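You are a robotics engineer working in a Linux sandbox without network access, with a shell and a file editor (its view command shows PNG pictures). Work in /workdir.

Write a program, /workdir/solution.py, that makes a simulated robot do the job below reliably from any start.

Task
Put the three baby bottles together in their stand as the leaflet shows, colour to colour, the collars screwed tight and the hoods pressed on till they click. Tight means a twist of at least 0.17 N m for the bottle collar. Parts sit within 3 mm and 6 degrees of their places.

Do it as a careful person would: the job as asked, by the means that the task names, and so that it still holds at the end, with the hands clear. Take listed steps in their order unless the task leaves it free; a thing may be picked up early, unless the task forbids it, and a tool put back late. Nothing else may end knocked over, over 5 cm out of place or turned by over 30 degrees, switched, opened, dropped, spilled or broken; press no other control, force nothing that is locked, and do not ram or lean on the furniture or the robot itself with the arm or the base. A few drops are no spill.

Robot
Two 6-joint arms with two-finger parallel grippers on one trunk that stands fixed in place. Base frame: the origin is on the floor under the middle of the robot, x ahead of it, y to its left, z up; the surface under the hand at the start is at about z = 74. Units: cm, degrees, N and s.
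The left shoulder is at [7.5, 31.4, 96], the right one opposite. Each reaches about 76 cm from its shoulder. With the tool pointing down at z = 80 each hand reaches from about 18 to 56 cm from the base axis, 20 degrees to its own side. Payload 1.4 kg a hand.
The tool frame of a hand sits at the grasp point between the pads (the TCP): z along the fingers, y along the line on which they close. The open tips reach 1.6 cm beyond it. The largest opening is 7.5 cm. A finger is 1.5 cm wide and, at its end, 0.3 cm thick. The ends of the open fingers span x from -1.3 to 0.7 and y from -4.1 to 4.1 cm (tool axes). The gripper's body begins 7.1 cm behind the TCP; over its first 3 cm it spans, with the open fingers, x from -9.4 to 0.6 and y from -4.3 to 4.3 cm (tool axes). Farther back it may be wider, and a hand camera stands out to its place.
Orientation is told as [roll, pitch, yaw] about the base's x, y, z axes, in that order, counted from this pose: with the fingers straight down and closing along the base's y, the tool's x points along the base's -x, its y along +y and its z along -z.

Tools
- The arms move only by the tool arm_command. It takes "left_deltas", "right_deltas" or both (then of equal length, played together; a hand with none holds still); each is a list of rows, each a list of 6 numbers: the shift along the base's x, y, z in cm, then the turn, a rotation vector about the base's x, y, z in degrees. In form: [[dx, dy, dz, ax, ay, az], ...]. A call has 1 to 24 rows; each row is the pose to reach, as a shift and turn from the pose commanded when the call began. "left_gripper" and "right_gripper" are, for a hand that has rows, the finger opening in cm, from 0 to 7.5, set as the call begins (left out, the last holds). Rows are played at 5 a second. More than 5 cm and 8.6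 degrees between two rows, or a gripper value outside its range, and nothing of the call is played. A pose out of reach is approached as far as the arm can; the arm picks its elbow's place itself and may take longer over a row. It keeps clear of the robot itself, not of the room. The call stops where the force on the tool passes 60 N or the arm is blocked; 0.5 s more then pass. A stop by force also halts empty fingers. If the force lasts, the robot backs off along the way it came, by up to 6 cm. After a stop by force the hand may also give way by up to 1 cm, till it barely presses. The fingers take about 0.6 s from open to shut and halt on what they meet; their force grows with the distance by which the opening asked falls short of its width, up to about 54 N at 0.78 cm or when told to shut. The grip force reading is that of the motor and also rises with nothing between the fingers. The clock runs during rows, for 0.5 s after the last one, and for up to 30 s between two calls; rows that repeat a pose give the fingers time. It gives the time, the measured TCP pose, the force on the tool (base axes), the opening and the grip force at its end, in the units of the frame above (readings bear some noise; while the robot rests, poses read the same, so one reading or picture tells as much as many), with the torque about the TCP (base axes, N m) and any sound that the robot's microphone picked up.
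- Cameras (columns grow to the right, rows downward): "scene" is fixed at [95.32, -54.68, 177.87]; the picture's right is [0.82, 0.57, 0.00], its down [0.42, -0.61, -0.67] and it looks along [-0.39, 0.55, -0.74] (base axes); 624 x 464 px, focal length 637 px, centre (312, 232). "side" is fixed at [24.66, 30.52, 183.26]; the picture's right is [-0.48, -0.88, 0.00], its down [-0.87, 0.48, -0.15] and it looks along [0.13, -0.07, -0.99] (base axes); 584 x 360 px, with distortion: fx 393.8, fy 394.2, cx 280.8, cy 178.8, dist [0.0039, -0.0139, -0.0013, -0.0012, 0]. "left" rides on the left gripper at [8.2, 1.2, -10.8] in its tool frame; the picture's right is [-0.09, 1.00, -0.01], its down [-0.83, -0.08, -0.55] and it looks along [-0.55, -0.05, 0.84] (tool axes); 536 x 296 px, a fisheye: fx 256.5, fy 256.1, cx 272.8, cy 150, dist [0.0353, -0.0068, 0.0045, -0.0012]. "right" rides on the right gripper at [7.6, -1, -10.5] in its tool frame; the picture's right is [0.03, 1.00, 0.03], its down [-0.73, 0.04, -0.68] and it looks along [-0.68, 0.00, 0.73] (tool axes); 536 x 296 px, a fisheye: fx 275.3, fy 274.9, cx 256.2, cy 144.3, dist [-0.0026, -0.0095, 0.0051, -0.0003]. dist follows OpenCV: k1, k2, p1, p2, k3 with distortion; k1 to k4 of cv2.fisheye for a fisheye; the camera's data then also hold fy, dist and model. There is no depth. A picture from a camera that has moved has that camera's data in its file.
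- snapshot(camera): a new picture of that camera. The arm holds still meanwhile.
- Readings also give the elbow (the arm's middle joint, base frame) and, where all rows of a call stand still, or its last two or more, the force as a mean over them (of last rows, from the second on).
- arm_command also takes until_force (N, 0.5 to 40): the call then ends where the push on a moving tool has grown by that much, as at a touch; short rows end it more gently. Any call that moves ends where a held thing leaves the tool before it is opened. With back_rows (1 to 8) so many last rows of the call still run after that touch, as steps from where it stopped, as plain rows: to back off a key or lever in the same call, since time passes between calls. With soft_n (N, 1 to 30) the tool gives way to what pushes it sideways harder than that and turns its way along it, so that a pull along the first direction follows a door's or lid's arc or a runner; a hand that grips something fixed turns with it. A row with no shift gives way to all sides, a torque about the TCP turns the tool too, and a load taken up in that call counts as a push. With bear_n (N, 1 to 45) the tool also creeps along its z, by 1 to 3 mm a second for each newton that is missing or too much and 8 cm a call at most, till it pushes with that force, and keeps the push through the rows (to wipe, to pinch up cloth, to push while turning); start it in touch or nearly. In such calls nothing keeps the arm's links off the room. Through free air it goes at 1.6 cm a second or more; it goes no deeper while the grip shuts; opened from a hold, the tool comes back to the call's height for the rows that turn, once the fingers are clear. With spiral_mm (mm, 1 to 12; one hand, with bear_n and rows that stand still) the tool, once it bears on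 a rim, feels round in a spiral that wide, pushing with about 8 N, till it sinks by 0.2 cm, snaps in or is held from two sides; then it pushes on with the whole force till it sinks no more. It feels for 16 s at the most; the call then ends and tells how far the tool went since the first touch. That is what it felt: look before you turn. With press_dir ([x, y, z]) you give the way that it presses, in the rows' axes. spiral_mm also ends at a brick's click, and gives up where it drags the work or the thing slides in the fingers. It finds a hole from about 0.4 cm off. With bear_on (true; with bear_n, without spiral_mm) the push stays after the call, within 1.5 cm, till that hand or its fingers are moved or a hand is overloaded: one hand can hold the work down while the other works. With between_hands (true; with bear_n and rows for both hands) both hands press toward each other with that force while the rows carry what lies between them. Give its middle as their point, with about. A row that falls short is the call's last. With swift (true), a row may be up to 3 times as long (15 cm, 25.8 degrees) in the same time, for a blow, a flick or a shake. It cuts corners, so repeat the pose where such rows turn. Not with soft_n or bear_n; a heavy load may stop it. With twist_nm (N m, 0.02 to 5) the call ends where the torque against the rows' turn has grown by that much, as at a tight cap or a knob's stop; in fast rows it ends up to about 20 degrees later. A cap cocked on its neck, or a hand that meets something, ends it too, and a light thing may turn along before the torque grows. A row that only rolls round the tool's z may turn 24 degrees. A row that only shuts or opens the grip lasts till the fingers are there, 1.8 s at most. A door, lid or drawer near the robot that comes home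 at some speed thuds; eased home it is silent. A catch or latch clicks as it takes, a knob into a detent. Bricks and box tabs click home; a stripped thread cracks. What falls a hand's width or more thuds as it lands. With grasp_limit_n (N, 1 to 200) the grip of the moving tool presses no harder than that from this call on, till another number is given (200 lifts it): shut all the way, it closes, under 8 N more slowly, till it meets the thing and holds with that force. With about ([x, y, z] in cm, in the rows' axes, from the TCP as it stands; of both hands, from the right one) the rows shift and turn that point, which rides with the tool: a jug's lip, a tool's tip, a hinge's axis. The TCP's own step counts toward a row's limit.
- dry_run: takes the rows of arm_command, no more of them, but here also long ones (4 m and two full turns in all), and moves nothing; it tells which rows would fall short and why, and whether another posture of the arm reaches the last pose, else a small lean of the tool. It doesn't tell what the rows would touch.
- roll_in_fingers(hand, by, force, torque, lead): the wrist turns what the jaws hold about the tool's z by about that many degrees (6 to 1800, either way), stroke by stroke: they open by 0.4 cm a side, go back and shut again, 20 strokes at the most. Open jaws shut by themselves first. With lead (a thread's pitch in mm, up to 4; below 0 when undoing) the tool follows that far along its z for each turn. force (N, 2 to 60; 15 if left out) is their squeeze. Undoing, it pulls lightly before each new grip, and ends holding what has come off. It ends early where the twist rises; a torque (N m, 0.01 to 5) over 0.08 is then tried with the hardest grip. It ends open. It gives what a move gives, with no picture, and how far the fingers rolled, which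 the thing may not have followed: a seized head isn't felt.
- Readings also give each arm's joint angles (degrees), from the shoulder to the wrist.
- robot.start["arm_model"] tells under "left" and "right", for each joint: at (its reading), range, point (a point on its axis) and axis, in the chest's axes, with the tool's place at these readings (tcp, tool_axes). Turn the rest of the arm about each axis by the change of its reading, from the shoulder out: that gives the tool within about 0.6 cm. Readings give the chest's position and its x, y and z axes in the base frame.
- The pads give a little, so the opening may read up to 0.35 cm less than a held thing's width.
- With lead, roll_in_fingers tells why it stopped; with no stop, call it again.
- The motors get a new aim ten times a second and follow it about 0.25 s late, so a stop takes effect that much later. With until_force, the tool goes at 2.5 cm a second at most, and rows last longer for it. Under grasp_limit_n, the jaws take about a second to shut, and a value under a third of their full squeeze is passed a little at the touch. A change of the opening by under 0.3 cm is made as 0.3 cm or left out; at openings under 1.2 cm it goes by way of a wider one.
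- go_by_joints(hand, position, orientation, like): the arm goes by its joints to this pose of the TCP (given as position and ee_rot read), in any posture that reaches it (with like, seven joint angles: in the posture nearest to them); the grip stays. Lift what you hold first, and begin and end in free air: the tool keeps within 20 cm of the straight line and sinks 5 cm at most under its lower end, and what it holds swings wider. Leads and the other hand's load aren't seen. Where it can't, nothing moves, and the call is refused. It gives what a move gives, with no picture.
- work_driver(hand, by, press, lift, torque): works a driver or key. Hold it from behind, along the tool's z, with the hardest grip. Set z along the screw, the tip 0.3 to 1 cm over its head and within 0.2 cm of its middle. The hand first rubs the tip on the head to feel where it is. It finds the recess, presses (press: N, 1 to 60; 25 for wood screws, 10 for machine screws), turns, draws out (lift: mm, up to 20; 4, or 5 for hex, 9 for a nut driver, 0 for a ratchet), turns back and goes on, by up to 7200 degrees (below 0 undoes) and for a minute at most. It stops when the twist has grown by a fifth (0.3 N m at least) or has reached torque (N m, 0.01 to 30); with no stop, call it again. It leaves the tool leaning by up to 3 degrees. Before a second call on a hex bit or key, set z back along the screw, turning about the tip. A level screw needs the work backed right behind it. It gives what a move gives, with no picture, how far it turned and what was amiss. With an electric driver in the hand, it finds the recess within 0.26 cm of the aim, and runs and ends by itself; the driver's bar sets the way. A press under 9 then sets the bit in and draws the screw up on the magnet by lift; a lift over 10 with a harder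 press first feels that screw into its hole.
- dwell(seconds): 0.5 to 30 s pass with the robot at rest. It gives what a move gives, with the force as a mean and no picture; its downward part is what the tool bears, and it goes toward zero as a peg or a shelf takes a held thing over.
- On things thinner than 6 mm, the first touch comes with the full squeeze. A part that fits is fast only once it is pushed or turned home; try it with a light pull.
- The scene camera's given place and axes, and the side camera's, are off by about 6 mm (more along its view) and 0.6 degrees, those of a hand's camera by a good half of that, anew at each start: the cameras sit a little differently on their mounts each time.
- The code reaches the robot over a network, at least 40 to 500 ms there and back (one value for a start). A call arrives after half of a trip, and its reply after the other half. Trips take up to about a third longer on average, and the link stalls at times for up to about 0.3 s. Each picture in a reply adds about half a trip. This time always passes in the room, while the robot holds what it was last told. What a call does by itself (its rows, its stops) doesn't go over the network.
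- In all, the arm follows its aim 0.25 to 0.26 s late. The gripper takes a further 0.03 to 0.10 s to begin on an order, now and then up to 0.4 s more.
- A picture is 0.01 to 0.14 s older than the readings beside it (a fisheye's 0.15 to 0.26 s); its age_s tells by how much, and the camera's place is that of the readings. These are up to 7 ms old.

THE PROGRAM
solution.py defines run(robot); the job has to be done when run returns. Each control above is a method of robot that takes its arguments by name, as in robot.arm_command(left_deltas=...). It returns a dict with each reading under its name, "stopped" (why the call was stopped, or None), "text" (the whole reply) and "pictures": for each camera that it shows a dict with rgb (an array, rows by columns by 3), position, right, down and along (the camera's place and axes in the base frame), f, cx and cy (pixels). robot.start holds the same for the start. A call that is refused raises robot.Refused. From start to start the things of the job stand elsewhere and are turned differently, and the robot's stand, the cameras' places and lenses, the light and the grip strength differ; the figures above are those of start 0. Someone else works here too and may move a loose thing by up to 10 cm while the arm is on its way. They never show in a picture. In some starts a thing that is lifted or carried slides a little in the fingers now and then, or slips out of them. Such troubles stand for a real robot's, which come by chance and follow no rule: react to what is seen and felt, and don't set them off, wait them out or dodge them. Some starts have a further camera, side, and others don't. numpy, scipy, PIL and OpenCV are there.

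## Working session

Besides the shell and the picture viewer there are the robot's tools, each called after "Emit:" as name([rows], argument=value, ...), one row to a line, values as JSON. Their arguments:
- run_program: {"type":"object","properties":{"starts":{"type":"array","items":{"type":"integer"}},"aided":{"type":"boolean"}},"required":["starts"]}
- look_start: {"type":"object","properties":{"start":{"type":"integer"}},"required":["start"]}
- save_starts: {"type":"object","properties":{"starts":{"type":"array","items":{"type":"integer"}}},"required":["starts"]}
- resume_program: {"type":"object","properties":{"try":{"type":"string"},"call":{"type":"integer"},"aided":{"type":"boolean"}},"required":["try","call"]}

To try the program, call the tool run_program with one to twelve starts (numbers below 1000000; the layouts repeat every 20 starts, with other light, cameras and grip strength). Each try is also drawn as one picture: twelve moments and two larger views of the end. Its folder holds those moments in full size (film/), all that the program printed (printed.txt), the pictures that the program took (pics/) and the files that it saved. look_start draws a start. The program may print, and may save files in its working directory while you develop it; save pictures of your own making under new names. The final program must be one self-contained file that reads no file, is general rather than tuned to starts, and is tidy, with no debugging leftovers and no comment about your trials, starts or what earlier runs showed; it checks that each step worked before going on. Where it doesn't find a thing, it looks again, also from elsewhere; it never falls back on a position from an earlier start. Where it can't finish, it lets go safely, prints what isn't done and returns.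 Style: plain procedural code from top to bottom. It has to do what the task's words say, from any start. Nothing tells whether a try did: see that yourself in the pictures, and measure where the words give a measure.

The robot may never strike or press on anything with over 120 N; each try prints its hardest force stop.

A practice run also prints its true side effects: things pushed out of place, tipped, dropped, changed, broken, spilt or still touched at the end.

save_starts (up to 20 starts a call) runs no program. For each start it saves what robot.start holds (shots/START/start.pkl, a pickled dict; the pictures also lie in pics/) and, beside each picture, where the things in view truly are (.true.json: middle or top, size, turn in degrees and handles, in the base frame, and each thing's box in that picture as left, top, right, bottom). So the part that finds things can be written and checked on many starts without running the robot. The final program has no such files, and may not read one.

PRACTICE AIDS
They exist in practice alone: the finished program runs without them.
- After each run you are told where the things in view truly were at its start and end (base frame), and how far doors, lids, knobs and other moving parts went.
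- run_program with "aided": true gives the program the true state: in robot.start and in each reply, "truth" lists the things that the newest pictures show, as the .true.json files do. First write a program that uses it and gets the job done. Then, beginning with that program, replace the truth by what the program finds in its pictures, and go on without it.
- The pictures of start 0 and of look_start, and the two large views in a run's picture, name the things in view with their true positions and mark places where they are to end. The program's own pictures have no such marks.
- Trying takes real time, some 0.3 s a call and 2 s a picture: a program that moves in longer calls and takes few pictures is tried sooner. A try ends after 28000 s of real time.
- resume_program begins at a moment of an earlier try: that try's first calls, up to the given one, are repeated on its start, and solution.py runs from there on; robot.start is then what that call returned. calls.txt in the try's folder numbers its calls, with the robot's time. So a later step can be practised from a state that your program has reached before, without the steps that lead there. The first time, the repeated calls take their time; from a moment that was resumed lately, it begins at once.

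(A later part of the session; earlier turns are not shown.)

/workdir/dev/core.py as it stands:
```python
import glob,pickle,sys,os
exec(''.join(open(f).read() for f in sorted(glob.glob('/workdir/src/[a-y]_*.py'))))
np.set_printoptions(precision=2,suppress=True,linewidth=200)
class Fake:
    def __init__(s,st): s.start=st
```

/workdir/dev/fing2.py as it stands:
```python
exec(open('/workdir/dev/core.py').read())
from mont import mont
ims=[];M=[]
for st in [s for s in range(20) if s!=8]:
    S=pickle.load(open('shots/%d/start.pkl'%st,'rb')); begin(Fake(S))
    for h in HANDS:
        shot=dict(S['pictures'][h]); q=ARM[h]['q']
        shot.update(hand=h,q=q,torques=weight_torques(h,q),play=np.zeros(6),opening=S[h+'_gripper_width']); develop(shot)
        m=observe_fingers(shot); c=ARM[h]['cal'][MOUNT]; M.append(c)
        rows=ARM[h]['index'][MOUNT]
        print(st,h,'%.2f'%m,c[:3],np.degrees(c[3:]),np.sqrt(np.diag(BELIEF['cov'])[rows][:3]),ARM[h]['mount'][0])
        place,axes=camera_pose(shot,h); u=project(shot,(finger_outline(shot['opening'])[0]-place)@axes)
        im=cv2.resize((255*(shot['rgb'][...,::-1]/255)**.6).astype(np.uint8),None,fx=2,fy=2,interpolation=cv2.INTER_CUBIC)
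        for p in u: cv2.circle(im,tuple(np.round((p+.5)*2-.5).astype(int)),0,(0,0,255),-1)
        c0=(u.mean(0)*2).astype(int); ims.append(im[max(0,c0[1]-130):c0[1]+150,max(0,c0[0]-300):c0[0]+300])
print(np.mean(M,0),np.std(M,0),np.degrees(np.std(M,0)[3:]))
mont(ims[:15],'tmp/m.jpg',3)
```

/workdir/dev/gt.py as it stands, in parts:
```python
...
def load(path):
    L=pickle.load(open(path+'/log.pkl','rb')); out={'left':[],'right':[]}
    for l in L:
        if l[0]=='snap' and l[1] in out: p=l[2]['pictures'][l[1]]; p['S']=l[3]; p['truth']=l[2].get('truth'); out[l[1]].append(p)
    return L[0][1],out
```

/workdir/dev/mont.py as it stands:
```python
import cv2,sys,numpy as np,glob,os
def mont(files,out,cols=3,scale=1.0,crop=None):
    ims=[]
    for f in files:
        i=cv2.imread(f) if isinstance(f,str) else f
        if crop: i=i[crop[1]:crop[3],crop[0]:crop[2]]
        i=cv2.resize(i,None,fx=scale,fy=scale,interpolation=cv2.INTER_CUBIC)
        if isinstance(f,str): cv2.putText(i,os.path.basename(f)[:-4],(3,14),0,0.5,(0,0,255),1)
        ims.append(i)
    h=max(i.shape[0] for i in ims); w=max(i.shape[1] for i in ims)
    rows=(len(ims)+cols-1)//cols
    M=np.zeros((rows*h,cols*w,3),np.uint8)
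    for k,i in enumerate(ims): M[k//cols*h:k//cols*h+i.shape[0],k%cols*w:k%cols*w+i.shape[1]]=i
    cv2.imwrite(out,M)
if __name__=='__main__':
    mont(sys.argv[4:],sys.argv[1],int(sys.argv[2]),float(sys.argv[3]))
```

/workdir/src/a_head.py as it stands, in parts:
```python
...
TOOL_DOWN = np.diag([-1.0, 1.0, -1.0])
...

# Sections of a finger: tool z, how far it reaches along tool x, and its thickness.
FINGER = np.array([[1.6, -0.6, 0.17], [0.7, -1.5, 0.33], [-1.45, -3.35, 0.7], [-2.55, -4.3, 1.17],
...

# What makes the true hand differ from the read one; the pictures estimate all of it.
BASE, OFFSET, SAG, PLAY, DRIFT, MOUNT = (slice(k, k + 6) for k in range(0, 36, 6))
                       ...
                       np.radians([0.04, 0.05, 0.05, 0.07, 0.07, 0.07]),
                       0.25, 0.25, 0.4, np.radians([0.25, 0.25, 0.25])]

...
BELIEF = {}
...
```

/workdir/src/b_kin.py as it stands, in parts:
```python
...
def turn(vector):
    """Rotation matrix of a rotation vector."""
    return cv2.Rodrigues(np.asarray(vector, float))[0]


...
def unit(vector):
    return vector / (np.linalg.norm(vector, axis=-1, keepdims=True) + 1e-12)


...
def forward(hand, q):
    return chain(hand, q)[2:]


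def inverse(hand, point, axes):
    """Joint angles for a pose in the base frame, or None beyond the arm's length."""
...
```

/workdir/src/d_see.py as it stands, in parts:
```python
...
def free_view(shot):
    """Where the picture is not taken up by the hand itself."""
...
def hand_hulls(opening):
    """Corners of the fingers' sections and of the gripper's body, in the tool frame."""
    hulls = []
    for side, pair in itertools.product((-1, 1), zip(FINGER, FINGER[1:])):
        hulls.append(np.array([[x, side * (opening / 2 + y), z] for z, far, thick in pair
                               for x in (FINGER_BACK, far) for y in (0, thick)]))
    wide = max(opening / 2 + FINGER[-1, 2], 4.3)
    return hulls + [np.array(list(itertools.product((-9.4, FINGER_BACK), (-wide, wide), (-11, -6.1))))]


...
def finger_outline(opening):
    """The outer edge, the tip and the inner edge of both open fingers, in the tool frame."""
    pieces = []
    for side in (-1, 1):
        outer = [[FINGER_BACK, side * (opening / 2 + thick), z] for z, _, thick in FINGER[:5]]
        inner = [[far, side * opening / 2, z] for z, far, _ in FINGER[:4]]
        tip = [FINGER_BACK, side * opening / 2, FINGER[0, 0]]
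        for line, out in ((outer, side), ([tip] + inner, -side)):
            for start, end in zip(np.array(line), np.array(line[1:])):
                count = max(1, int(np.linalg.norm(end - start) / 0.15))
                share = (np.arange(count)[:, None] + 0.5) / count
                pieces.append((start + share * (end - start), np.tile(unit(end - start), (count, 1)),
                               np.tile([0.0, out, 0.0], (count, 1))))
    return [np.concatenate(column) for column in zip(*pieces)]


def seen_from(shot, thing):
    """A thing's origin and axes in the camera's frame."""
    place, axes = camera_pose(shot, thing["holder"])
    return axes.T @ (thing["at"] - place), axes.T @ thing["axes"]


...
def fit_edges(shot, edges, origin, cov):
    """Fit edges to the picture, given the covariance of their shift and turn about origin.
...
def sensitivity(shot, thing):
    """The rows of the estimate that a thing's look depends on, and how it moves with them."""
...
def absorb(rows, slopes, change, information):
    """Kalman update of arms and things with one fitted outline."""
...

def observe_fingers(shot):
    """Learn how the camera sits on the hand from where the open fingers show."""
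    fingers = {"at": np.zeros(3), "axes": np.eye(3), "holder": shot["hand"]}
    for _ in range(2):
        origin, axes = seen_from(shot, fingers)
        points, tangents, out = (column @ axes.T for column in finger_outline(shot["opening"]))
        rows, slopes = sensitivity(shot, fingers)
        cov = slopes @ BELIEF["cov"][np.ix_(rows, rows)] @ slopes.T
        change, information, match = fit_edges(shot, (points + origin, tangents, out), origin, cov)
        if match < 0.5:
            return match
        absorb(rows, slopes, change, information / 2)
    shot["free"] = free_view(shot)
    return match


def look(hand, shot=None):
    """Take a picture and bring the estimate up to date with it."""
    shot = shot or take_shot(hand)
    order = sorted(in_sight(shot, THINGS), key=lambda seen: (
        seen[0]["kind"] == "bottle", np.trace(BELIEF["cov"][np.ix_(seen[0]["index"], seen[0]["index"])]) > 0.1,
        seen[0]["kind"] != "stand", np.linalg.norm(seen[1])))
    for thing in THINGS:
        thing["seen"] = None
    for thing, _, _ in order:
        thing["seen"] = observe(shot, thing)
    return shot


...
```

View /workdir/tmp/m.jpg

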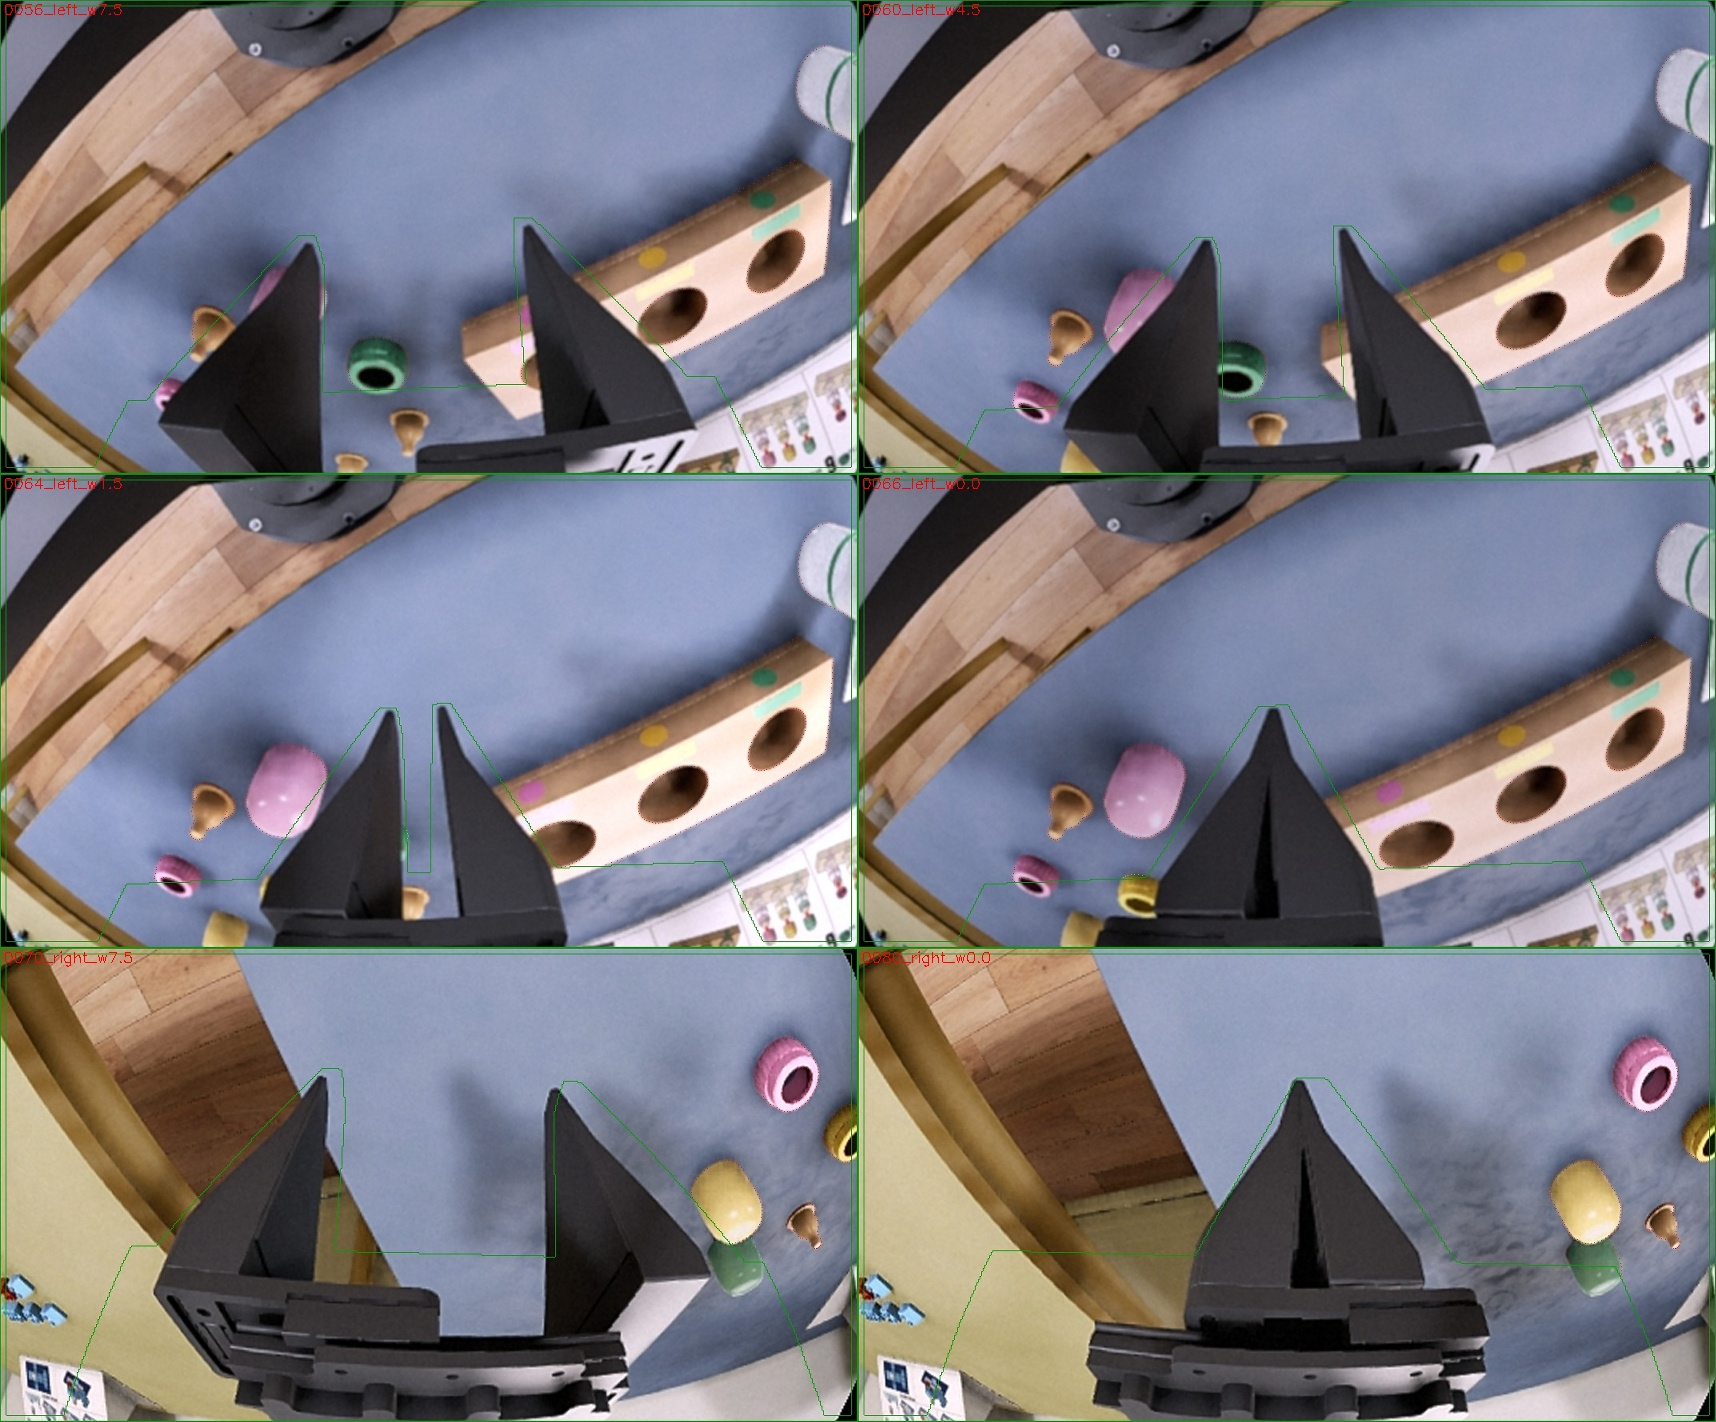

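```bash
cd /workdir && python3 dev/fing2.py
```

```text
0 left 0.77 [-0.31  0.08  0.47] [-0.03  0.16  0.12] [0.03 0.06 0.03] [  8.29   1.3  -10.78]
0 right 0.78 [-0.07  0.13 -0.38] [ 0.12  0.19 -0.08] [0.03 0.06 0.03] [  7.66  -1.   -10.5 ]
1 left 0.79 [ 0.03 -0.23 -0.14] [-0.18  0.26  0.1 ] [0.03 0.06 0.04] [  8.95   0.72 -10.96]
1 right 0.81 [-0.   -0.14 -0.54] [0.16 0.44 0.08] [0.03 0.06 0.03] [  8.23  -1.38 -10.8 ]
2 left 0.78 [ 0.16 -0.07  0.06] [-0.67  0.42  0.3 ] [0.03 0.06 0.04] [  8.56   1.36 -10.57]
2 right 0.79 [-0.26  0.04 -0.02] [-0.11  0.32 -0.04] [0.03 0.06 0.03] [  8.1   -0.22 -10.51]
3 left 0.80 [-0.49  0.12  0.08] [-0.19  0.46  0.03] [0.03 0.05 0.03] [  8.01   1.07 -10.67]
3 right 0.79 [-0.27  0.21  0.31] [-0.13  0.35  0.02] [0.03 0.06 0.04] [  8.76  -0.27 -10.77]
4 left 0.77 [-0.31  0.13 -0.13] [-0.48  0.26  0.22] [0.03 0.06 0.03] [  8.64   0.28 -10.66]
4 right 0.79 [ 0.   -0.09 -0.4 ] [ 0.35  0.21 -0.12] [0.03 0.06 0.04] [  8.28  -0.27 -10.55]
5 left 0.80 [-0.18  0.25 -0.53] [-0.15  0.43 -0.02] [0.03 0.06 0.04] [  8.22   0.84 -10.93]
5 right 0.80 [-0.32  0.65 -0.35] [-0.25  0.29 -0.07] [0.03 0.06 0.04] [  8.65  -0.9  -10.74]
6 left 0.83 [-0.31 -0.39 -0.38] [0.06 0.09 0.02] [0.03 0.06 0.03] [  8.59   0.81 -10.96]
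6 right 0.81 [-0.67 -0.06  0.4 ] [ 0.25  0.33 -0.02] [0.03 0.05 0.03] [  8.82  -0.29 -10.86]
7 left 0.79 [-0.59 -0.2   0.09] [-0.34  0.26  0.17] [0.03 0.06 0.03] [  8.52   1.28 -10.73]
7 right 0.75 [-0.42  0.21  0.34] [ 0.32  0.03 -0.18] [0.03 0.06 0.04] [  8.62  -0.44 -11.05]
9 left 0.77 [ 0.05 -0.2   0.17] [-0.03  0.52  0.07] [0.03 0.06 0.03] [  8.11   0.61 -10.45]
9 right 0.47 [0. 0. 0.] [0. 0. 0.] [0.25 0.25 0.4 ] [  8.07  -0.72 -10.68]
10 left 0.74 [-0.23  0.12  0.43] [-0.06  0.32  0.02] [0.03 0.05 0.03] [  7.73   1.2  -10.62]
10 right 0.81 [-0.02 -0.08  0.06] [0.02 0.32 0.01] [0.03 0.06 0.03] [  8.14  -0.88 -10.97]
11 left 0.74 [-0.25 -0.21  0.38] [-0.25  0.23  0.2 ] [0.03 0.06 0.03] [  8.19   1.35 -11.05]
11 right 0.76 [-0.28  0.2   0.67] [-0.03  0.45 -0.19] [0.03 0.06 0.03] [  8.12  -0.48 -10.46]
12 left 0.79 [-0.13 -0.05  0.2 ] [-0.13  0.57  0.14] [0.03 0.06 0.03] [  8.52   0.27 -10.67]
12 right 0.81 [ 0.09 -0.06  0.14] [0.   0.42 0.07] [0.03 0.06 0.03] [  8.23  -0.28 -11.04]
13 left 0.50 [-0.36 -0.56 -0.16] [ 0.62 -0.05  0.02] [0.03 0.06 0.06] [  8.52   1.32 -10.73]
13 right 0.78 [-0.12  0.26  0.24] [ 0.13  0.2  -0.1 ] [0.03 0.06 0.03] [  8.24  -0.63 -10.91]
14 left 0.75 [-0.26 -0.24  0.58] [-0.37  0.49  0.19] [0.03 0.06 0.03] [  8.16   0.22 -10.63]
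14 right 0.80 [-0.44  0.08  0.21] [ 0.06  0.11 -0.05] [0.03 0.06 0.03] [  8.65  -0.66 -10.97]
15 left 0.78 [-0.61 -0.08 -0.33] [0.11 0.19 0.01] [0.03 0.06 0.03] [  8.76   0.82 -10.71]
15 right 0.75 [0.3  0.11 0.14] [-0.31  0.53  0.01] [0.03 0.06 0.04] [  7.7   -0.84 -10.55]
16 left 0.81 [-0.29 -0.19  0.  ] [ 0.17  0.23 -0.06] [0.03 0.06 0.04] [  8.89   0.55 -10.96]
16 right 0.54 [ 0.02 -0.26  0.14] [-0.18 -0.04  0.35] [0.04 0.06 0.05] [  8.28  -1.   -10.62]
17 left 0.79 [-0.48 -0.12  0.3 ] [-0.25  0.55  0.09] [0.03 0.06 0.03] [  8.35   1.18 -10.63]
17 right 0.79 [-0.25  0.2   0.09] [ 0.06  0.47 -0.05] [0.03 0.06 0.03] [  8.79  -1.   -10.82]
18 left 0.79 [-0.04  0.02 -0.48] [-0.19  0.34  0.05] [0.03 0.06 0.04] [  8.4    1.36 -10.92]
18 right 0.79 [0.2  0.17 0.12] [-0.36  0.13  0.2 ] [0.03 0.06 0.04] [  8.03  -0.64 -10.77]
19 left 0.80 [-0.07  0.36 -0.38] [-0.51 -0.05  0.13] [0.03 0.06 0.04] [  8.42   1.44 -10.43]
19 right 0.83 [-0.37  0.2   0.42] [-0.18  0.18  0.05] [0.03 0.05 0.03] [  7.86  -0.72 -10.56]
[-0.2   0.01  0.05 -0.    0.    0.  ] [0.23 0.22 0.32 0.   0.   0.  ] [0.25 0.17 0.12]
```

View /workdir/tmp/m.jpg

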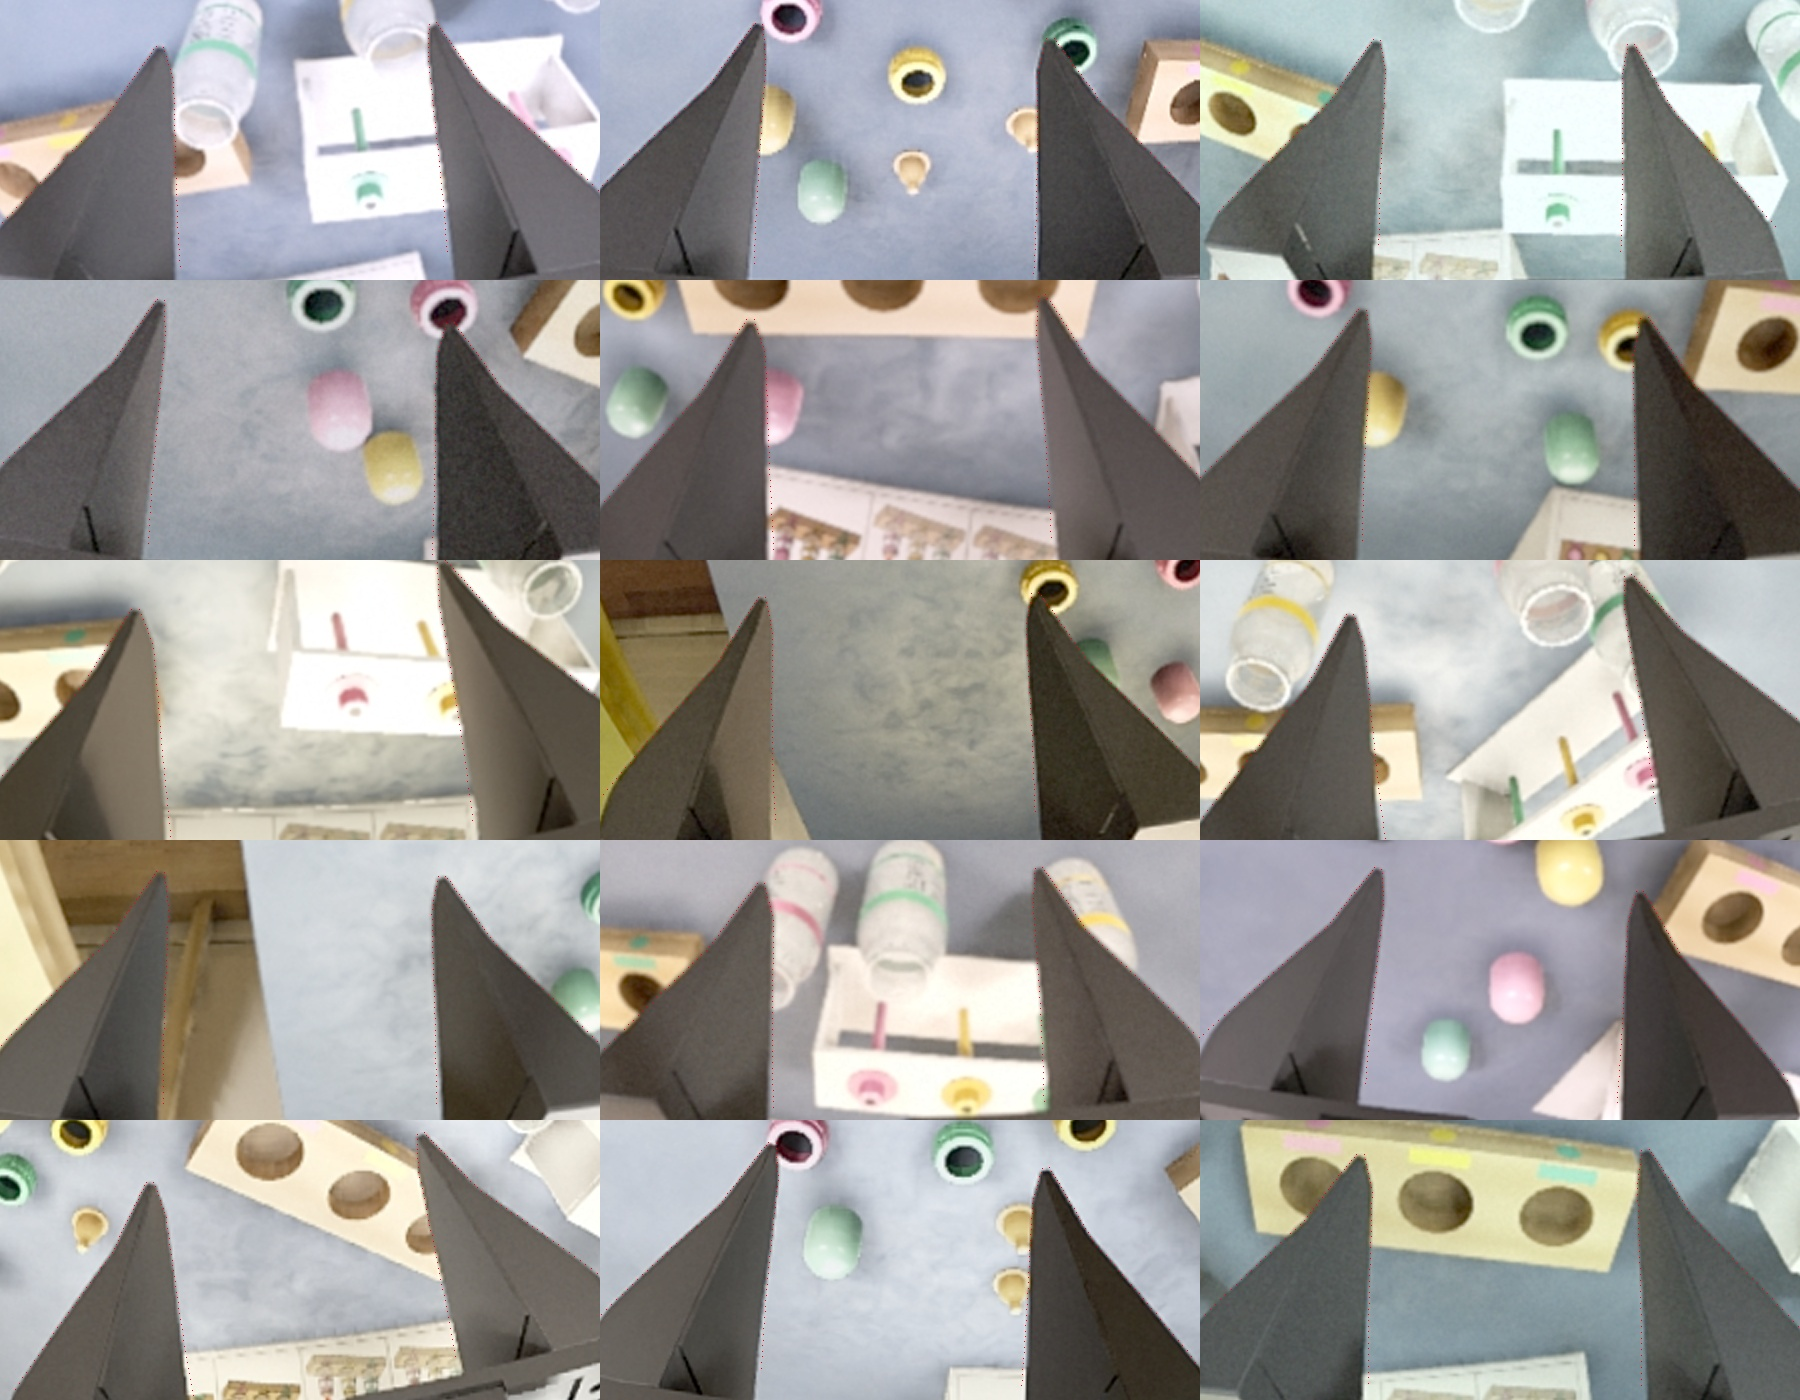

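```bash
cd /workdir && python3 - <<'EOF'
s=open('src/a_head.py').read()
a=s.index('# Sections of a finger'); b=s.index('# What makes the true hand')
s=s[:a]+'''# Sections of a finger: tool z, how far it reaches along tool x, its inner and its outer face.
FINGER = np.array([[1.55, -0.5, 0.01, 0.17], [0.65, -1.4, 0.01, 0.33], [-0.5, -2.4, 0.04, 0.53],
                   [-1.5, -3.25, 0.11, 0.7], [-5.35, -8.2, 0.3, 2.35], [-6.15, -9.4, 0.3, 2.35]])
FINGER_BACK = 0.75

'''+s[b:]
open('src/a_head.py','w').write(s)
s=open('src/d_see.py').read()
s=s.replace('''for z, far, thick in pair
                               for x in (FINGER_BACK, far) for y in (0, thick)]))
    wide = max(opening / 2 + FINGER[-1, 2], 4.3)''','''for z, far, *faces in pair
                               for x in (FINGER_BACK, far) for y in faces]))
    wide = max(opening / 2 + FINGER[-1, 3], 4.3)''')
s=s.replace('''        outer = [[FINGER_BACK, side * (opening / 2 + thick), z] for z, _, thick in FINGER[:5]]
        inner = [[far, side * opening / 2, z] for z, far, _ in FINGER[:4]]''','''        outer = [[FINGER_BACK, side * (opening / 2 + y), z] for z, _, _, y in FINGER[:5]]
        inner = [[far, side * (opening / 2 + y), z] for z, far, y, _ in FINGER[:4]]''')
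a=s.index('def observe_fingers'); b=s.index('def look(')
s=s[:a]+'''def observe_fingers(shot):
    """Learn how the camera sits on the hand from where the open fingers show."""
    fingers = {"at": np.zeros(3), "axes": np.eye(3), "holder": shot["hand"]}
    origin, axes = seen_from(shot, fingers)
    points, tangents, out = (column @ axes.T for column in finger_outline(shot["opening"]))
    rows, slopes = sensitivity(shot, fingers)
    cov = slopes @ BELIEF["cov"][np.ix_(rows, rows)] @ slopes.T
    fits = []
    for depth in (0, -1, 1, -2, 2):
        shift = unit(origin) * depth * np.sqrt(unit(origin) @ cov[:3, :3] @ unit(origin))
        change, information, match = fit_edges(shot, (points + origin + shift, tangents, out), origin + shift, cov)
        fits.append((match, change + np.r_[shift, 0, 0, 0], information))
    match, change, information = max(fits, key=lambda fit: fit[0])
    if match > 0.7:
        absorb(rows, slopes, change, information)
        shot["free"] = free_view(shot)
    return match


'''+s[b:]
open('src/d_see.py','w').write(s)
EOF
python3 dev/fing2.py | cut -c1-70
```

```text
0 left 0.94 [-0.16  0.06  0.37] [-0.06  0.    0.  ] [0.03 0.05 0.03] [
0 right 0.95 [ 0.1   0.13 -0.53] [ 0.09 -0.   -0.03] [0.03 0.05 0.03] 
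1 left 0.94 [ 0.18 -0.21 -0.23] [-0.13  0.08  0.16] [0.03 0.06 0.03] [
1 right 0.94 [ 0.16 -0.15 -0.64] [0.16 0.21 0.11] [0.03 0.05 0.03] [  
2 left 0.95 [ 0.31 -0.09 -0.02] [-0.7   0.25  0.15] [0.03 0.05 0.03] [
2 right 0.95 [-0.11  0.05 -0.13] [-0.06  0.16 -0.03] [0.03 0.05 0.03] 
3 left 0.96 [-0.33  0.1  -0.02] [-0.25  0.26 -0.08] [0.03 0.05 0.03] [
3 right 0.91 [-0.1  0.2  0.2] [-0.14  0.14 -0.02] [0.03 0.06 0.03] [  
4 left 0.94 [-0.17  0.12 -0.23] [-0.46  0.1   0.16] [0.03 0.05 0.03] [
4 right 0.96 [ 0.16 -0.09 -0.53] [ 0.37  0.03 -0.1 ] [0.03 0.05 0.03] 
5 left 0.96 [ 0.01  0.25 -0.67] [-0.17  0.13 -0.06] [0.03 0.06 0.03] [
5 right 0.96 [-0.16  0.64 -0.45] [-0.25  0.08 -0.12] [0.03 0.06 0.03] 
6 left 0.98 [-0.15 -0.39 -0.49] [ 0.04 -0.06 -0.01] [0.03 0.06 0.03] [
6 right 0.96 [-0.52 -0.07  0.29] [ 0.23  0.14 -0.05] [0.03 0.06 0.03] 
7 left 0.94 [-0.44 -0.19 -0.01] [-0.34  0.11  0.18] [0.03 0.06 0.03] [
7 right 0.91 [-0.28  0.21  0.22] [ 0.29 -0.08 -0.18] [0.03 0.06 0.03] 
9 left 0.95 [ 0.2  -0.18  0.09] [0.01 0.33 0.14] [0.03 0.05 0.03] [  8
9 right 0.96 [-0.8  -0.05  0.68] [0.   0.08 0.15] [0.02 0.05 0.03] [  
10 left 0.93 [-0.11  0.1   0.35] [-0.12  0.21 -0.06] [0.03 0.05 0.03] 
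10 right 0.96 [ 0.13 -0.08 -0.04] [0.06 0.15 0.04] [0.03 0.06 0.03] [ 
11 left 0.94 [-0.11 -0.22  0.28] [-0.27  0.09  0.14] [0.03 0.05 0.03] 
11 right 0.95 [-0.15  0.21  0.59] [ 0.01  0.27 -0.11] [0.03 0.05 0.03]
12 left 0.92 [ 0.03 -0.07  0.1 ] [-0.18  0.34  0.1 ] [0.03 0.05 0.03] 
12 right 0.95 [ 0.25 -0.07  0.03] [0.   0.24 0.04] [0.03 0.05 0.03] [ 
13 left 0.95 [-0.44 -0.59  0.22] [-0.1   0.01  0.16] [0.03 0.06 0.03] 
13 right 0.93 [0.02 0.24 0.14] [ 0.09  0.06 -0.15] [0.03 0.06 0.03] [ 
14 left 0.93 [-0.1  -0.24  0.47] [-0.37  0.25  0.16] [0.03 0.06 0.03] 
14 right 0.96 [-0.29  0.09  0.09] [ 0.07 -0.04  0.01] [0.03 0.06 0.03]
15 left 0.94 [-0.45 -0.1  -0.43] [ 0.08  0.03 -0.04] [0.03 0.06 0.03] 
15 right 0.92 [0.46 0.13 0.05] [-0.24  0.33  0.08] [0.03 0.05 0.03] [ 
16 left 0.96 [-0.13 -0.19 -0.11] [ 0.16  0.05 -0.1 ] [0.03 0.06 0.04] 
16 right 0.92 [-0.5   0.1   0.88] [0.   0.13 0.07] [0.03 0.06 0.03] [ 
17 left 0.94 [-0.31 -0.13  0.19] [-0.28  0.3   0.02] [0.03 0.05 0.03] 
17 right 0.95 [-0.09  0.19 -0.01] [ 0.04  0.25 -0.08] [0.03 0.05 0.03]
18 left 0.94 [ 0.12  0.01 -0.58] [-0.23  0.15 -0.03] [0.03 0.06 0.03] 
18 right 0.91 [ 0.37  0.17 -0.03] [-0.38 -0.06  0.19] [0.03 0.05 0.03]
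19 left 0.94 [ 0.07  0.34 -0.49] [-0.55 -0.11  0.01] [0.03 0.05 0.03] 
19 right 0.96 [-0.21  0.2   0.3 ] [-0.16  0.02  0.08] [0.02 0.05 0.03]
[-0.09  0.01 -0.   -0.    0.    0.  ] [0.27 0.22 0.37 0.   0.   0.  ] 
```

```bash
cd /workdir && sed -i 's/0.25, 0.25, 0.4, np.radians(\[0.25, 0.25, 0.25\])\]/0.32, 0.24, 0.4, np.radians([0.3, 0.3, 0.3])]/' src/a_head.py && cat > dev/aims.py <<'EOF'
exec(open('/workdir/dev/core.py').read())
tape=pickle.load(open(sys.argv[1]+'/tape.pkl','rb')); h='left'
def rq(r):
    return inverse(h,np.array(r[h+'_position'],float),Rotation.from_euler('xyz',r[h+'_ee_rot'],degrees=True).as_matrix()@TOOL_DOWN)
q=aim=rq(tape[0][2]); p,R=forward(h,q)
for i,(n,k,r) in enumerate(tape):
    if h+'_deltas' in k:
        d=np.array(k[h+'_deltas'][-1]); p=p+d[:3]; R=turn(np.radians(d[3:]))@R; a=inverse(h,p,R); q2=rq(r)
        if int(sys.argv[2])<=i<=int(sys.argv[3]): print(i,len(k[h+'_deltas']),'daim',np.degrees(a-aim),'dq',np.degrees(q2-q),'lag',np.degrees(a-q2))
        aim=a;q=q2
    elif n=='snapshot' and int(sys.argv[2])<=i<=int(sys.argv[3]): print(i,'snap', list(r.keys())[:4] if i<20 else '')
EOF
python3 dev/aims.py runs/007_start0 9 45; cat runs/007_start0/log.txt | grep settle; python3 -c "
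import pickle
t=pickle.load(open('/workdir/runs/007_start0/tape.pkl','rb')); print(t[11][2]['text']); print({k:v for k,v in t[11][2].items() if k not in('text','truth')}); print(t[18][2]['text'])"
```

```text
9 10 daim [ -3.87 -13.23  13.69 -14.57  -8.12 -56.02] dq [ -3.6  -11.9   12.32 -13.2   -8.16 -55.62] lag [-0.34 -0.45  0.38 -0.48 -0.35 -0.33]
10 snap ['stopped', 'text', 'taken', 'truth']
11 5 daim [-1.09 14.9  -2.83 -9.03  8.44 29.21] dq [-1.11 14.03 -2.15 -8.65  7.51 28.51] lag [-0.31  0.42 -0.3  -0.86  0.59  0.37]
12 1 daim [-0.15 -1.    0.94 -0.45  0.22  0.17] dq [-0.01 -0.16  0.13 -0.66  0.01  0.01] lag [-0.46 -0.42  0.51 -0.64  0.8   0.53]
13 1 daim [-0.14  0.94  0.06  1.32  0.21  0.16] dq [-0.32  0.18 -0.01  0.41  0.68  0.52] lag [-0.27  0.34  0.57  0.26  0.32  0.17]
14 1 daim [ 0.9  -0.96  0.07 -0.84 -1.35 -0.94] dq [ 0.42 -0.06  0.35 -0.37 -0.72 -0.71] lag [ 0.2  -0.57  0.29 -0.21 -0.3  -0.06]
15 1 daim [ 0.06 -0.09 -1.04  0.84  0.78  0.7 ] dq [ 0.12 -0.11  0.07  0.23  0.14  0.27] lag [ 0.14 -0.55 -0.81  0.4   0.33  0.37]
16 1 daim [-0.48  0.   -0.39  0.   -0.    0.08] dq [-0.22  0.01 -0.59  0.08  0.01  0.02] lag [-0.12 -0.56 -0.61  0.32  0.33  0.43]
17 1 daim [ 0.    0.    1.3  -0.82  0.    0.06] dq [-0.07  0.02  0.06 -0.1   0.16  0.36] lag [-0.05 -0.58  0.62 -0.39  0.16  0.13]
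18 snap ['stopped', 'text', 'taken', 'truth']
19 3 daim [  6.58 -14.73  -1.29  16.06   0.26  -1.26] dq [  6.32 -15.02   0.17  15.09   0.16  -0.81] lag [ 0.21 -0.29 -0.83  0.58  0.26 -0.32]
20 1 daim [ 0.04  1.06 -0.38  0.16 -0.95  0.  ] dq [-0.01  0.26 -0.98  0.52 -0.1   0.01] lag [ 0.26  0.51 -0.23  0.22 -0.59 -0.33]
21 1 daim [ 0.05 -0.    1.33 -1.04 -0.2  -0.  ] dq [ 0.1  -0.1   0.52 -0.42 -0.4   0.  ] lag [ 0.22  0.62  0.58 -0.39 -0.39 -0.33]
22 1 daim [-0.52  0.16  0.16  0.    1.11  0.  ] dq [-0.08  0.36 -0.02  0.08  0.15 -0.31] lag [-0.22  0.42  0.76 -0.47  0.58 -0.02]
23 1 daim [-0.   -1.17  0.18 -0.08  0.2   0.73] dq [-0.21 -0.07  0.36 -0.11  0.35  0.31] lag [-0.01 -0.68  0.58 -0.45  0.43  0.4 ]
24 1 daim [ 0.   -0.23 -1.25  0.   -1.13  0.12] dq [-0.05 -0.23 -0.03 -0.16 -0.44  0.35] lag [ 0.05 -0.68 -0.64 -0.29 -0.26  0.17]
25 1 daim [-0.   -0.   -0.22  0.92  0.86 -0.81] dq [ 0.08 -0.14 -0.37  0.25  0.2  -0.58] lag [-0.04 -0.54 -0.49  0.39  0.39 -0.07]
26 snap 
27 2 daim [ 0.86 11.97 -4.6  -6.87  0.14  0.95] dq [ 0.57 10.73 -4.7  -5.65 -0.01  0.53] lag [ 0.25  0.7  -0.38 -0.83  0.55  0.36]
28 1 daim [ 0.1   0.22  0.92 -0.41  0.14  0.05] dq [ 0.08  0.48 -0.02 -0.46  0.24  0.22] lag [ 0.27  0.45  0.56 -0.78  0.46  0.19]
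29 1 daim [ 0.   -1.27  0.15  1.25 -1.   -0.77] dq [ 0.07 -0.2   0.11  0.21 -0.16 -0.36] lag [ 0.21 -0.62  0.6   0.25 -0.38 -0.22]
30 1 daim [-0.54 -0.17 -0.   -0.8   0.    0.61] dq [-0.32  0.03  0.01 -0.05  0.04  0.22] lag [-0.02 -0.82  0.59 -0.49 -0.42  0.18]
31 1 daim [-0.17 -0.19  0.   -0.1  -0.   -0.6 ] dq [ 0.09 -0.28  0.09 -0.09 -0.15 -0.29] lag [-0.28 -0.73  0.51 -0.5  -0.27 -0.13]
32 1 daim [-0.09  1.36 -1.02 -0.   -0.    0.66] dq [-0.12  0.01  0.02 -0.14  0.12  0.12] lag [-0.25  0.62 -0.54 -0.36 -0.39  0.41]
33 1 daim [-0.    0.15 -0.12  0.94  0.    0.08] dq [ 0.04  0.15 -0.14  0.2  -0.11 -0.04] lag [-0.29  0.62 -0.51  0.38 -0.28  0.53]
34 snap 
35 2 daim [ 2.57  6.98  2.36 -9.21  0.28  0.02] dq [ 2.04  6.75  1.53 -8.39  0.15  0.26] lag [ 0.24  0.85  0.32 -0.45 -0.15  0.29]
36 1 daim [ 0.1   0.35 -0.95 -0.05  0.    0.  ] dq [ 0.05  0.49 -0.08 -0.01 -0.01 -0.05] lag [ 0.28  0.7  -0.55 -0.49 -0.13  0.34]
37 1 daim [ 0.05 -1.42 -0.11 -0.04  0.    0.  ] dq [ 0.23 -0.06 -0.4   0.06  0.01  0.06] lag [ 0.09 -0.65 -0.26 -0.59 -0.15  0.27]
38 1 daim [-0.75 -0.19  1.03 -0.1  -0.   -0.  ] dq [-0.26 -0.12  0.23 -0.21 -0.11 -0.04] lag [-0.39 -0.72  0.54 -0.48 -0.04  0.31]
39 1 daim [-0.25  0.    0.11  1.03 -0.   -0.  ] dq [-0.17  0.04  0.14  0.21 -0.09  0.07] lag [-0.46 -0.77  0.51  0.34  0.05  0.24]
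40 1 daim [-0.07 -0.09 -0.   -0.81  0.45 -0.66] dq [-0.29 -0.06  0.04 -0.07  0.27 -0.21] lag [-0.24 -0.81  0.47 -0.4   0.23 -0.22]
41 1 daim [ 0.92  0.   -0.99  0.   -0.    0.59] dq [ 0.51  0.04 -0.13  0.08  0.02  0.09] lag [ 0.18 -0.85 -0.39 -0.48  0.22  0.29]
42 snap 
43 3 daim [-10.91   1.22 -13.59  14.3   -1.06  -0.69] dq [-10.43  -0.38 -13.3   13.19  -0.76  -0.37] lag [-0.31  0.75 -0.68  0.63 -0.08 -0.03]
44 1 daim [-0.17  0.27 -0.21  0.22  0.95  0.7 ] dq [-0.24  0.31 -0.26  0.23  0.59  0.53] lag [-0.23  0.71 -0.63  0.62  0.28  0.14]
45 snap 
[17 17] settle 7 [ 0.08 -0.01  0.06]
[25 24] settle 7 [0.05 0.02 0.13]
[33 30] settle 7 [-0.    0.03  0.  ]
[41 36] settle 7 [-0.02 -0.   -0.01]
[44 38] settle 2 [ 0.01 -0.03 -0.  ]
[52 45] settle 7 [ 0.03 -0.03 -0.02]
t: 12.3
left_position: [36.89, 19.97, 90.16]
left_ee_rot: [-3.1, -9.3, -15.9]
left_force: [-2.9, 1.5, 0.3]
left_moment: [-0.04, 0.07, -0.02]
left_gripper_width: 7.51
left_grip_force: 0.0
left_joint angles: [16.3, 14.7, 0.0, 105.2, 50.8, 87.0, 0.5]
left_elbow: [14.29, 27.6, 121.5]
right_position: [32.16, -7.28, 93.83]
right_ee_rot: [0.1, -7.5, 10.1]
right_force: [-2.7, -2.4, 0.0]
right_moment: [0.02, 0.08, 0.06]
right_gripper_width: 7.51
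right_grip_force: 0.0
right_joint angles: [39.2, 19.1, 0.0, 90.9, 63.4, 93.5, 28.8]
right_elbow: [14.2, -23.31, 121.0]
left joints allow a turn about the tool's z of: [120.0, -120.0]
chest position: [-0.0, -0.01, 96.01]
chest axes: [[1.0, 0.0, 0.0], [0.0, 1.0, 0.0], [0.0, 0.0, 1.0]]
{'stopped': None, 't': 12.3, 'left_position': [36.89, 19.97, 90.16], 'left_ee_rot': [-3.1, -9.3, -15.9], 'left_force': [-2.9, 1.5, 0.3], 'left_moment': [-0.04, 0.07, -0.02], 'left_gripper_width': 7.51, 'left_grip_force': 0.0, 'left_joint angles': [16.3, 14.7, 0.0, 105.2, 50.8, 87.0, 0.5], 'left_elbow': [14.29, 27.6, 121.5], 'right_position': [32.16, -7.28, 93.83], 'right_ee_rot': [0.1, -7.5, 10.1], 'right_force': [-2.7, -2.4, 0.0], 'right_moment': [0.02, 0.08, 0.06], 'right_gripper_width': 7.51, 'right_grip_force': 0.0, 'right_joint angles': [39.2, 19.1, 0.0, 90.9, 63.4, 93.5, 28.8], 'right_elbow': [14.2, -23.31, 121.0], "left joints allow a turn about the tool's z of": [120.0, -120.0], 'chest position': [-0.0, -0.01, 96.01], 'chest axes': [[1.0, 0.0, 0.0], [0.0, 1.0, 0.0], [0.0, 0.0, 1.0]], 'pictures': {}}
taken
```

```bash
cd /workdir && python3 -c "
import pickle,json
t=pickle.load(open('/workdir/runs/007_start0/tape.pkl','rb'))
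for x in t[0][2]['truth']: print(x)
"; ls shots/0 shots/0/pics; ls start0/pics
```

```text
{'name': 'bottle stand', 'centre': [43.0, 29.2, 75.7], 'size': [27.0, 9.0, 3.4], 'yaw': -83.0, 'tilt': 0, 'foot_top_z': [74.0, 77.4]}
{'name': 'vented baby bottle', 'centre': [31.9, 44.2, 80.1], 'size': [5.1, 5.1, 12.2], 'yaw': -93.0, 'tilt': 0, 'foot_top_z': [74.0, 86.2]}
{'name': 'vent tube', 'centre': [40.9, 52.7, 80.4], 'size': [3.6, 3.6, 9.9], 'yaw': 99.0, 'tilt': 0, 'foot_top_z': [75.5, 85.4]}
{'name': 'latex teat', 'centre': [55.7, -3.7, 75.9], 'size': [3.6, 3.6, 3.8], 'yaw': -58.0, 'tilt': 0, 'foot_top_z': [74.0, 77.8]}
{'name': 'vented baby bottle', 'centre': [29.1, 54.9, 80.1], 'size': [5.1, 5.1, 12.2], 'yaw': -68.0, 'tilt': 0, 'foot_top_z': [74.0, 86.2]}
{'name': 'vent tube', 'centre': [41.1, 59.2, 80.4], 'size': [3.6, 3.6, 9.9], 'yaw': 161.0, 'tilt': 0, 'foot_top_z': [75.5, 85.4]}
{'name': 'latex teat', 'centre': [33.0, -2.4, 75.9], 'size': [3.6, 3.6, 3.8], 'yaw': -85.0, 'tilt': 0, 'foot_top_z': [74.0, 77.8]}
{'name': 'vented baby bottle', 'centre': [25.9, 64.5, 80.1], 'size': [5.1, 5.1, 12.2], 'yaw': -68.0, 'tilt': 0, 'foot_top_z': [74.0, 86.2]}
{'name': 'vent tube', 'centre': [41.3, 65.7, 80.4], 'size': [3.6, 3.6, 9.9], 'yaw': -18.0, 'tilt': 0, 'foot_top_z': [75.5, 85.4]}
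{'name': 'latex teat', 'centre': [50.0, 6.3, 75.9], 'size': [3.6, 3.6, 3.8], 'yaw': -71.0, 'tilt': 0, 'foot_top_z': [74.0, 77.8]}
{'name': 'bottle collar', 'centre': [41.1, 8.1, 75.0], 'size': [4.6, 4.6, 2.1], 'yaw': -64.0, 'tilt': 0, 'foot_top_z': [74.0, 76.1]}
{'name': 'bottle hood', 'centre': [58.0, -12.2, 76.4], 'size': [4.6, 4.6, 4.8], 'yaw': -104.0, 'tilt': 0, 'foot_top_z': [74.0, 78.8]}
{'name': 'bottle collar', 'centre': [44.9, -4.2, 75.0], 'size': [4.6, 4.6, 2.1], 'yaw': -93.0, 'tilt': 0, 'foot_top_z': [74.0, 76.1]}
{'name': 'bottle hood', 'centre': [49.3, -16.9, 76.4], 'size': [4.6, 4.6, 4.8], 'yaw': -123.0, 'tilt': 0, 'foot_top_z': [74.0, 78.8]}
{'name': 'bottle collar', 'centre': [39.3, -14.4, 75.0], 'size': [4.6, 4.6, 2.1], 'yaw': -68.0, 'tilt': 0, 'foot_top_z': [74.0, 76.1]}
{'name': 'bottle hood', 'centre': [33.0, 5.9, 76.4], 'size': [4.6, 4.6, 4.8], 'yaw': -90.0, 'tilt': 0, 'foot_top_z': [74.0, 78.8]}
shots/0:
pics
start.pkl

shots/0/pics:
000_left.json
000_left.png
000_left.true.json
000_right.json
000_right.png
000_right.true.json
000_scene.json
000_scene.png
000_scene.true.json
000_side.json
000_side.png
000_side.true.json
000_left.json
000_left.png
000_right.json
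000_right.png
000_scene.json
000_scene.png
000_side.json
000_side.png
```

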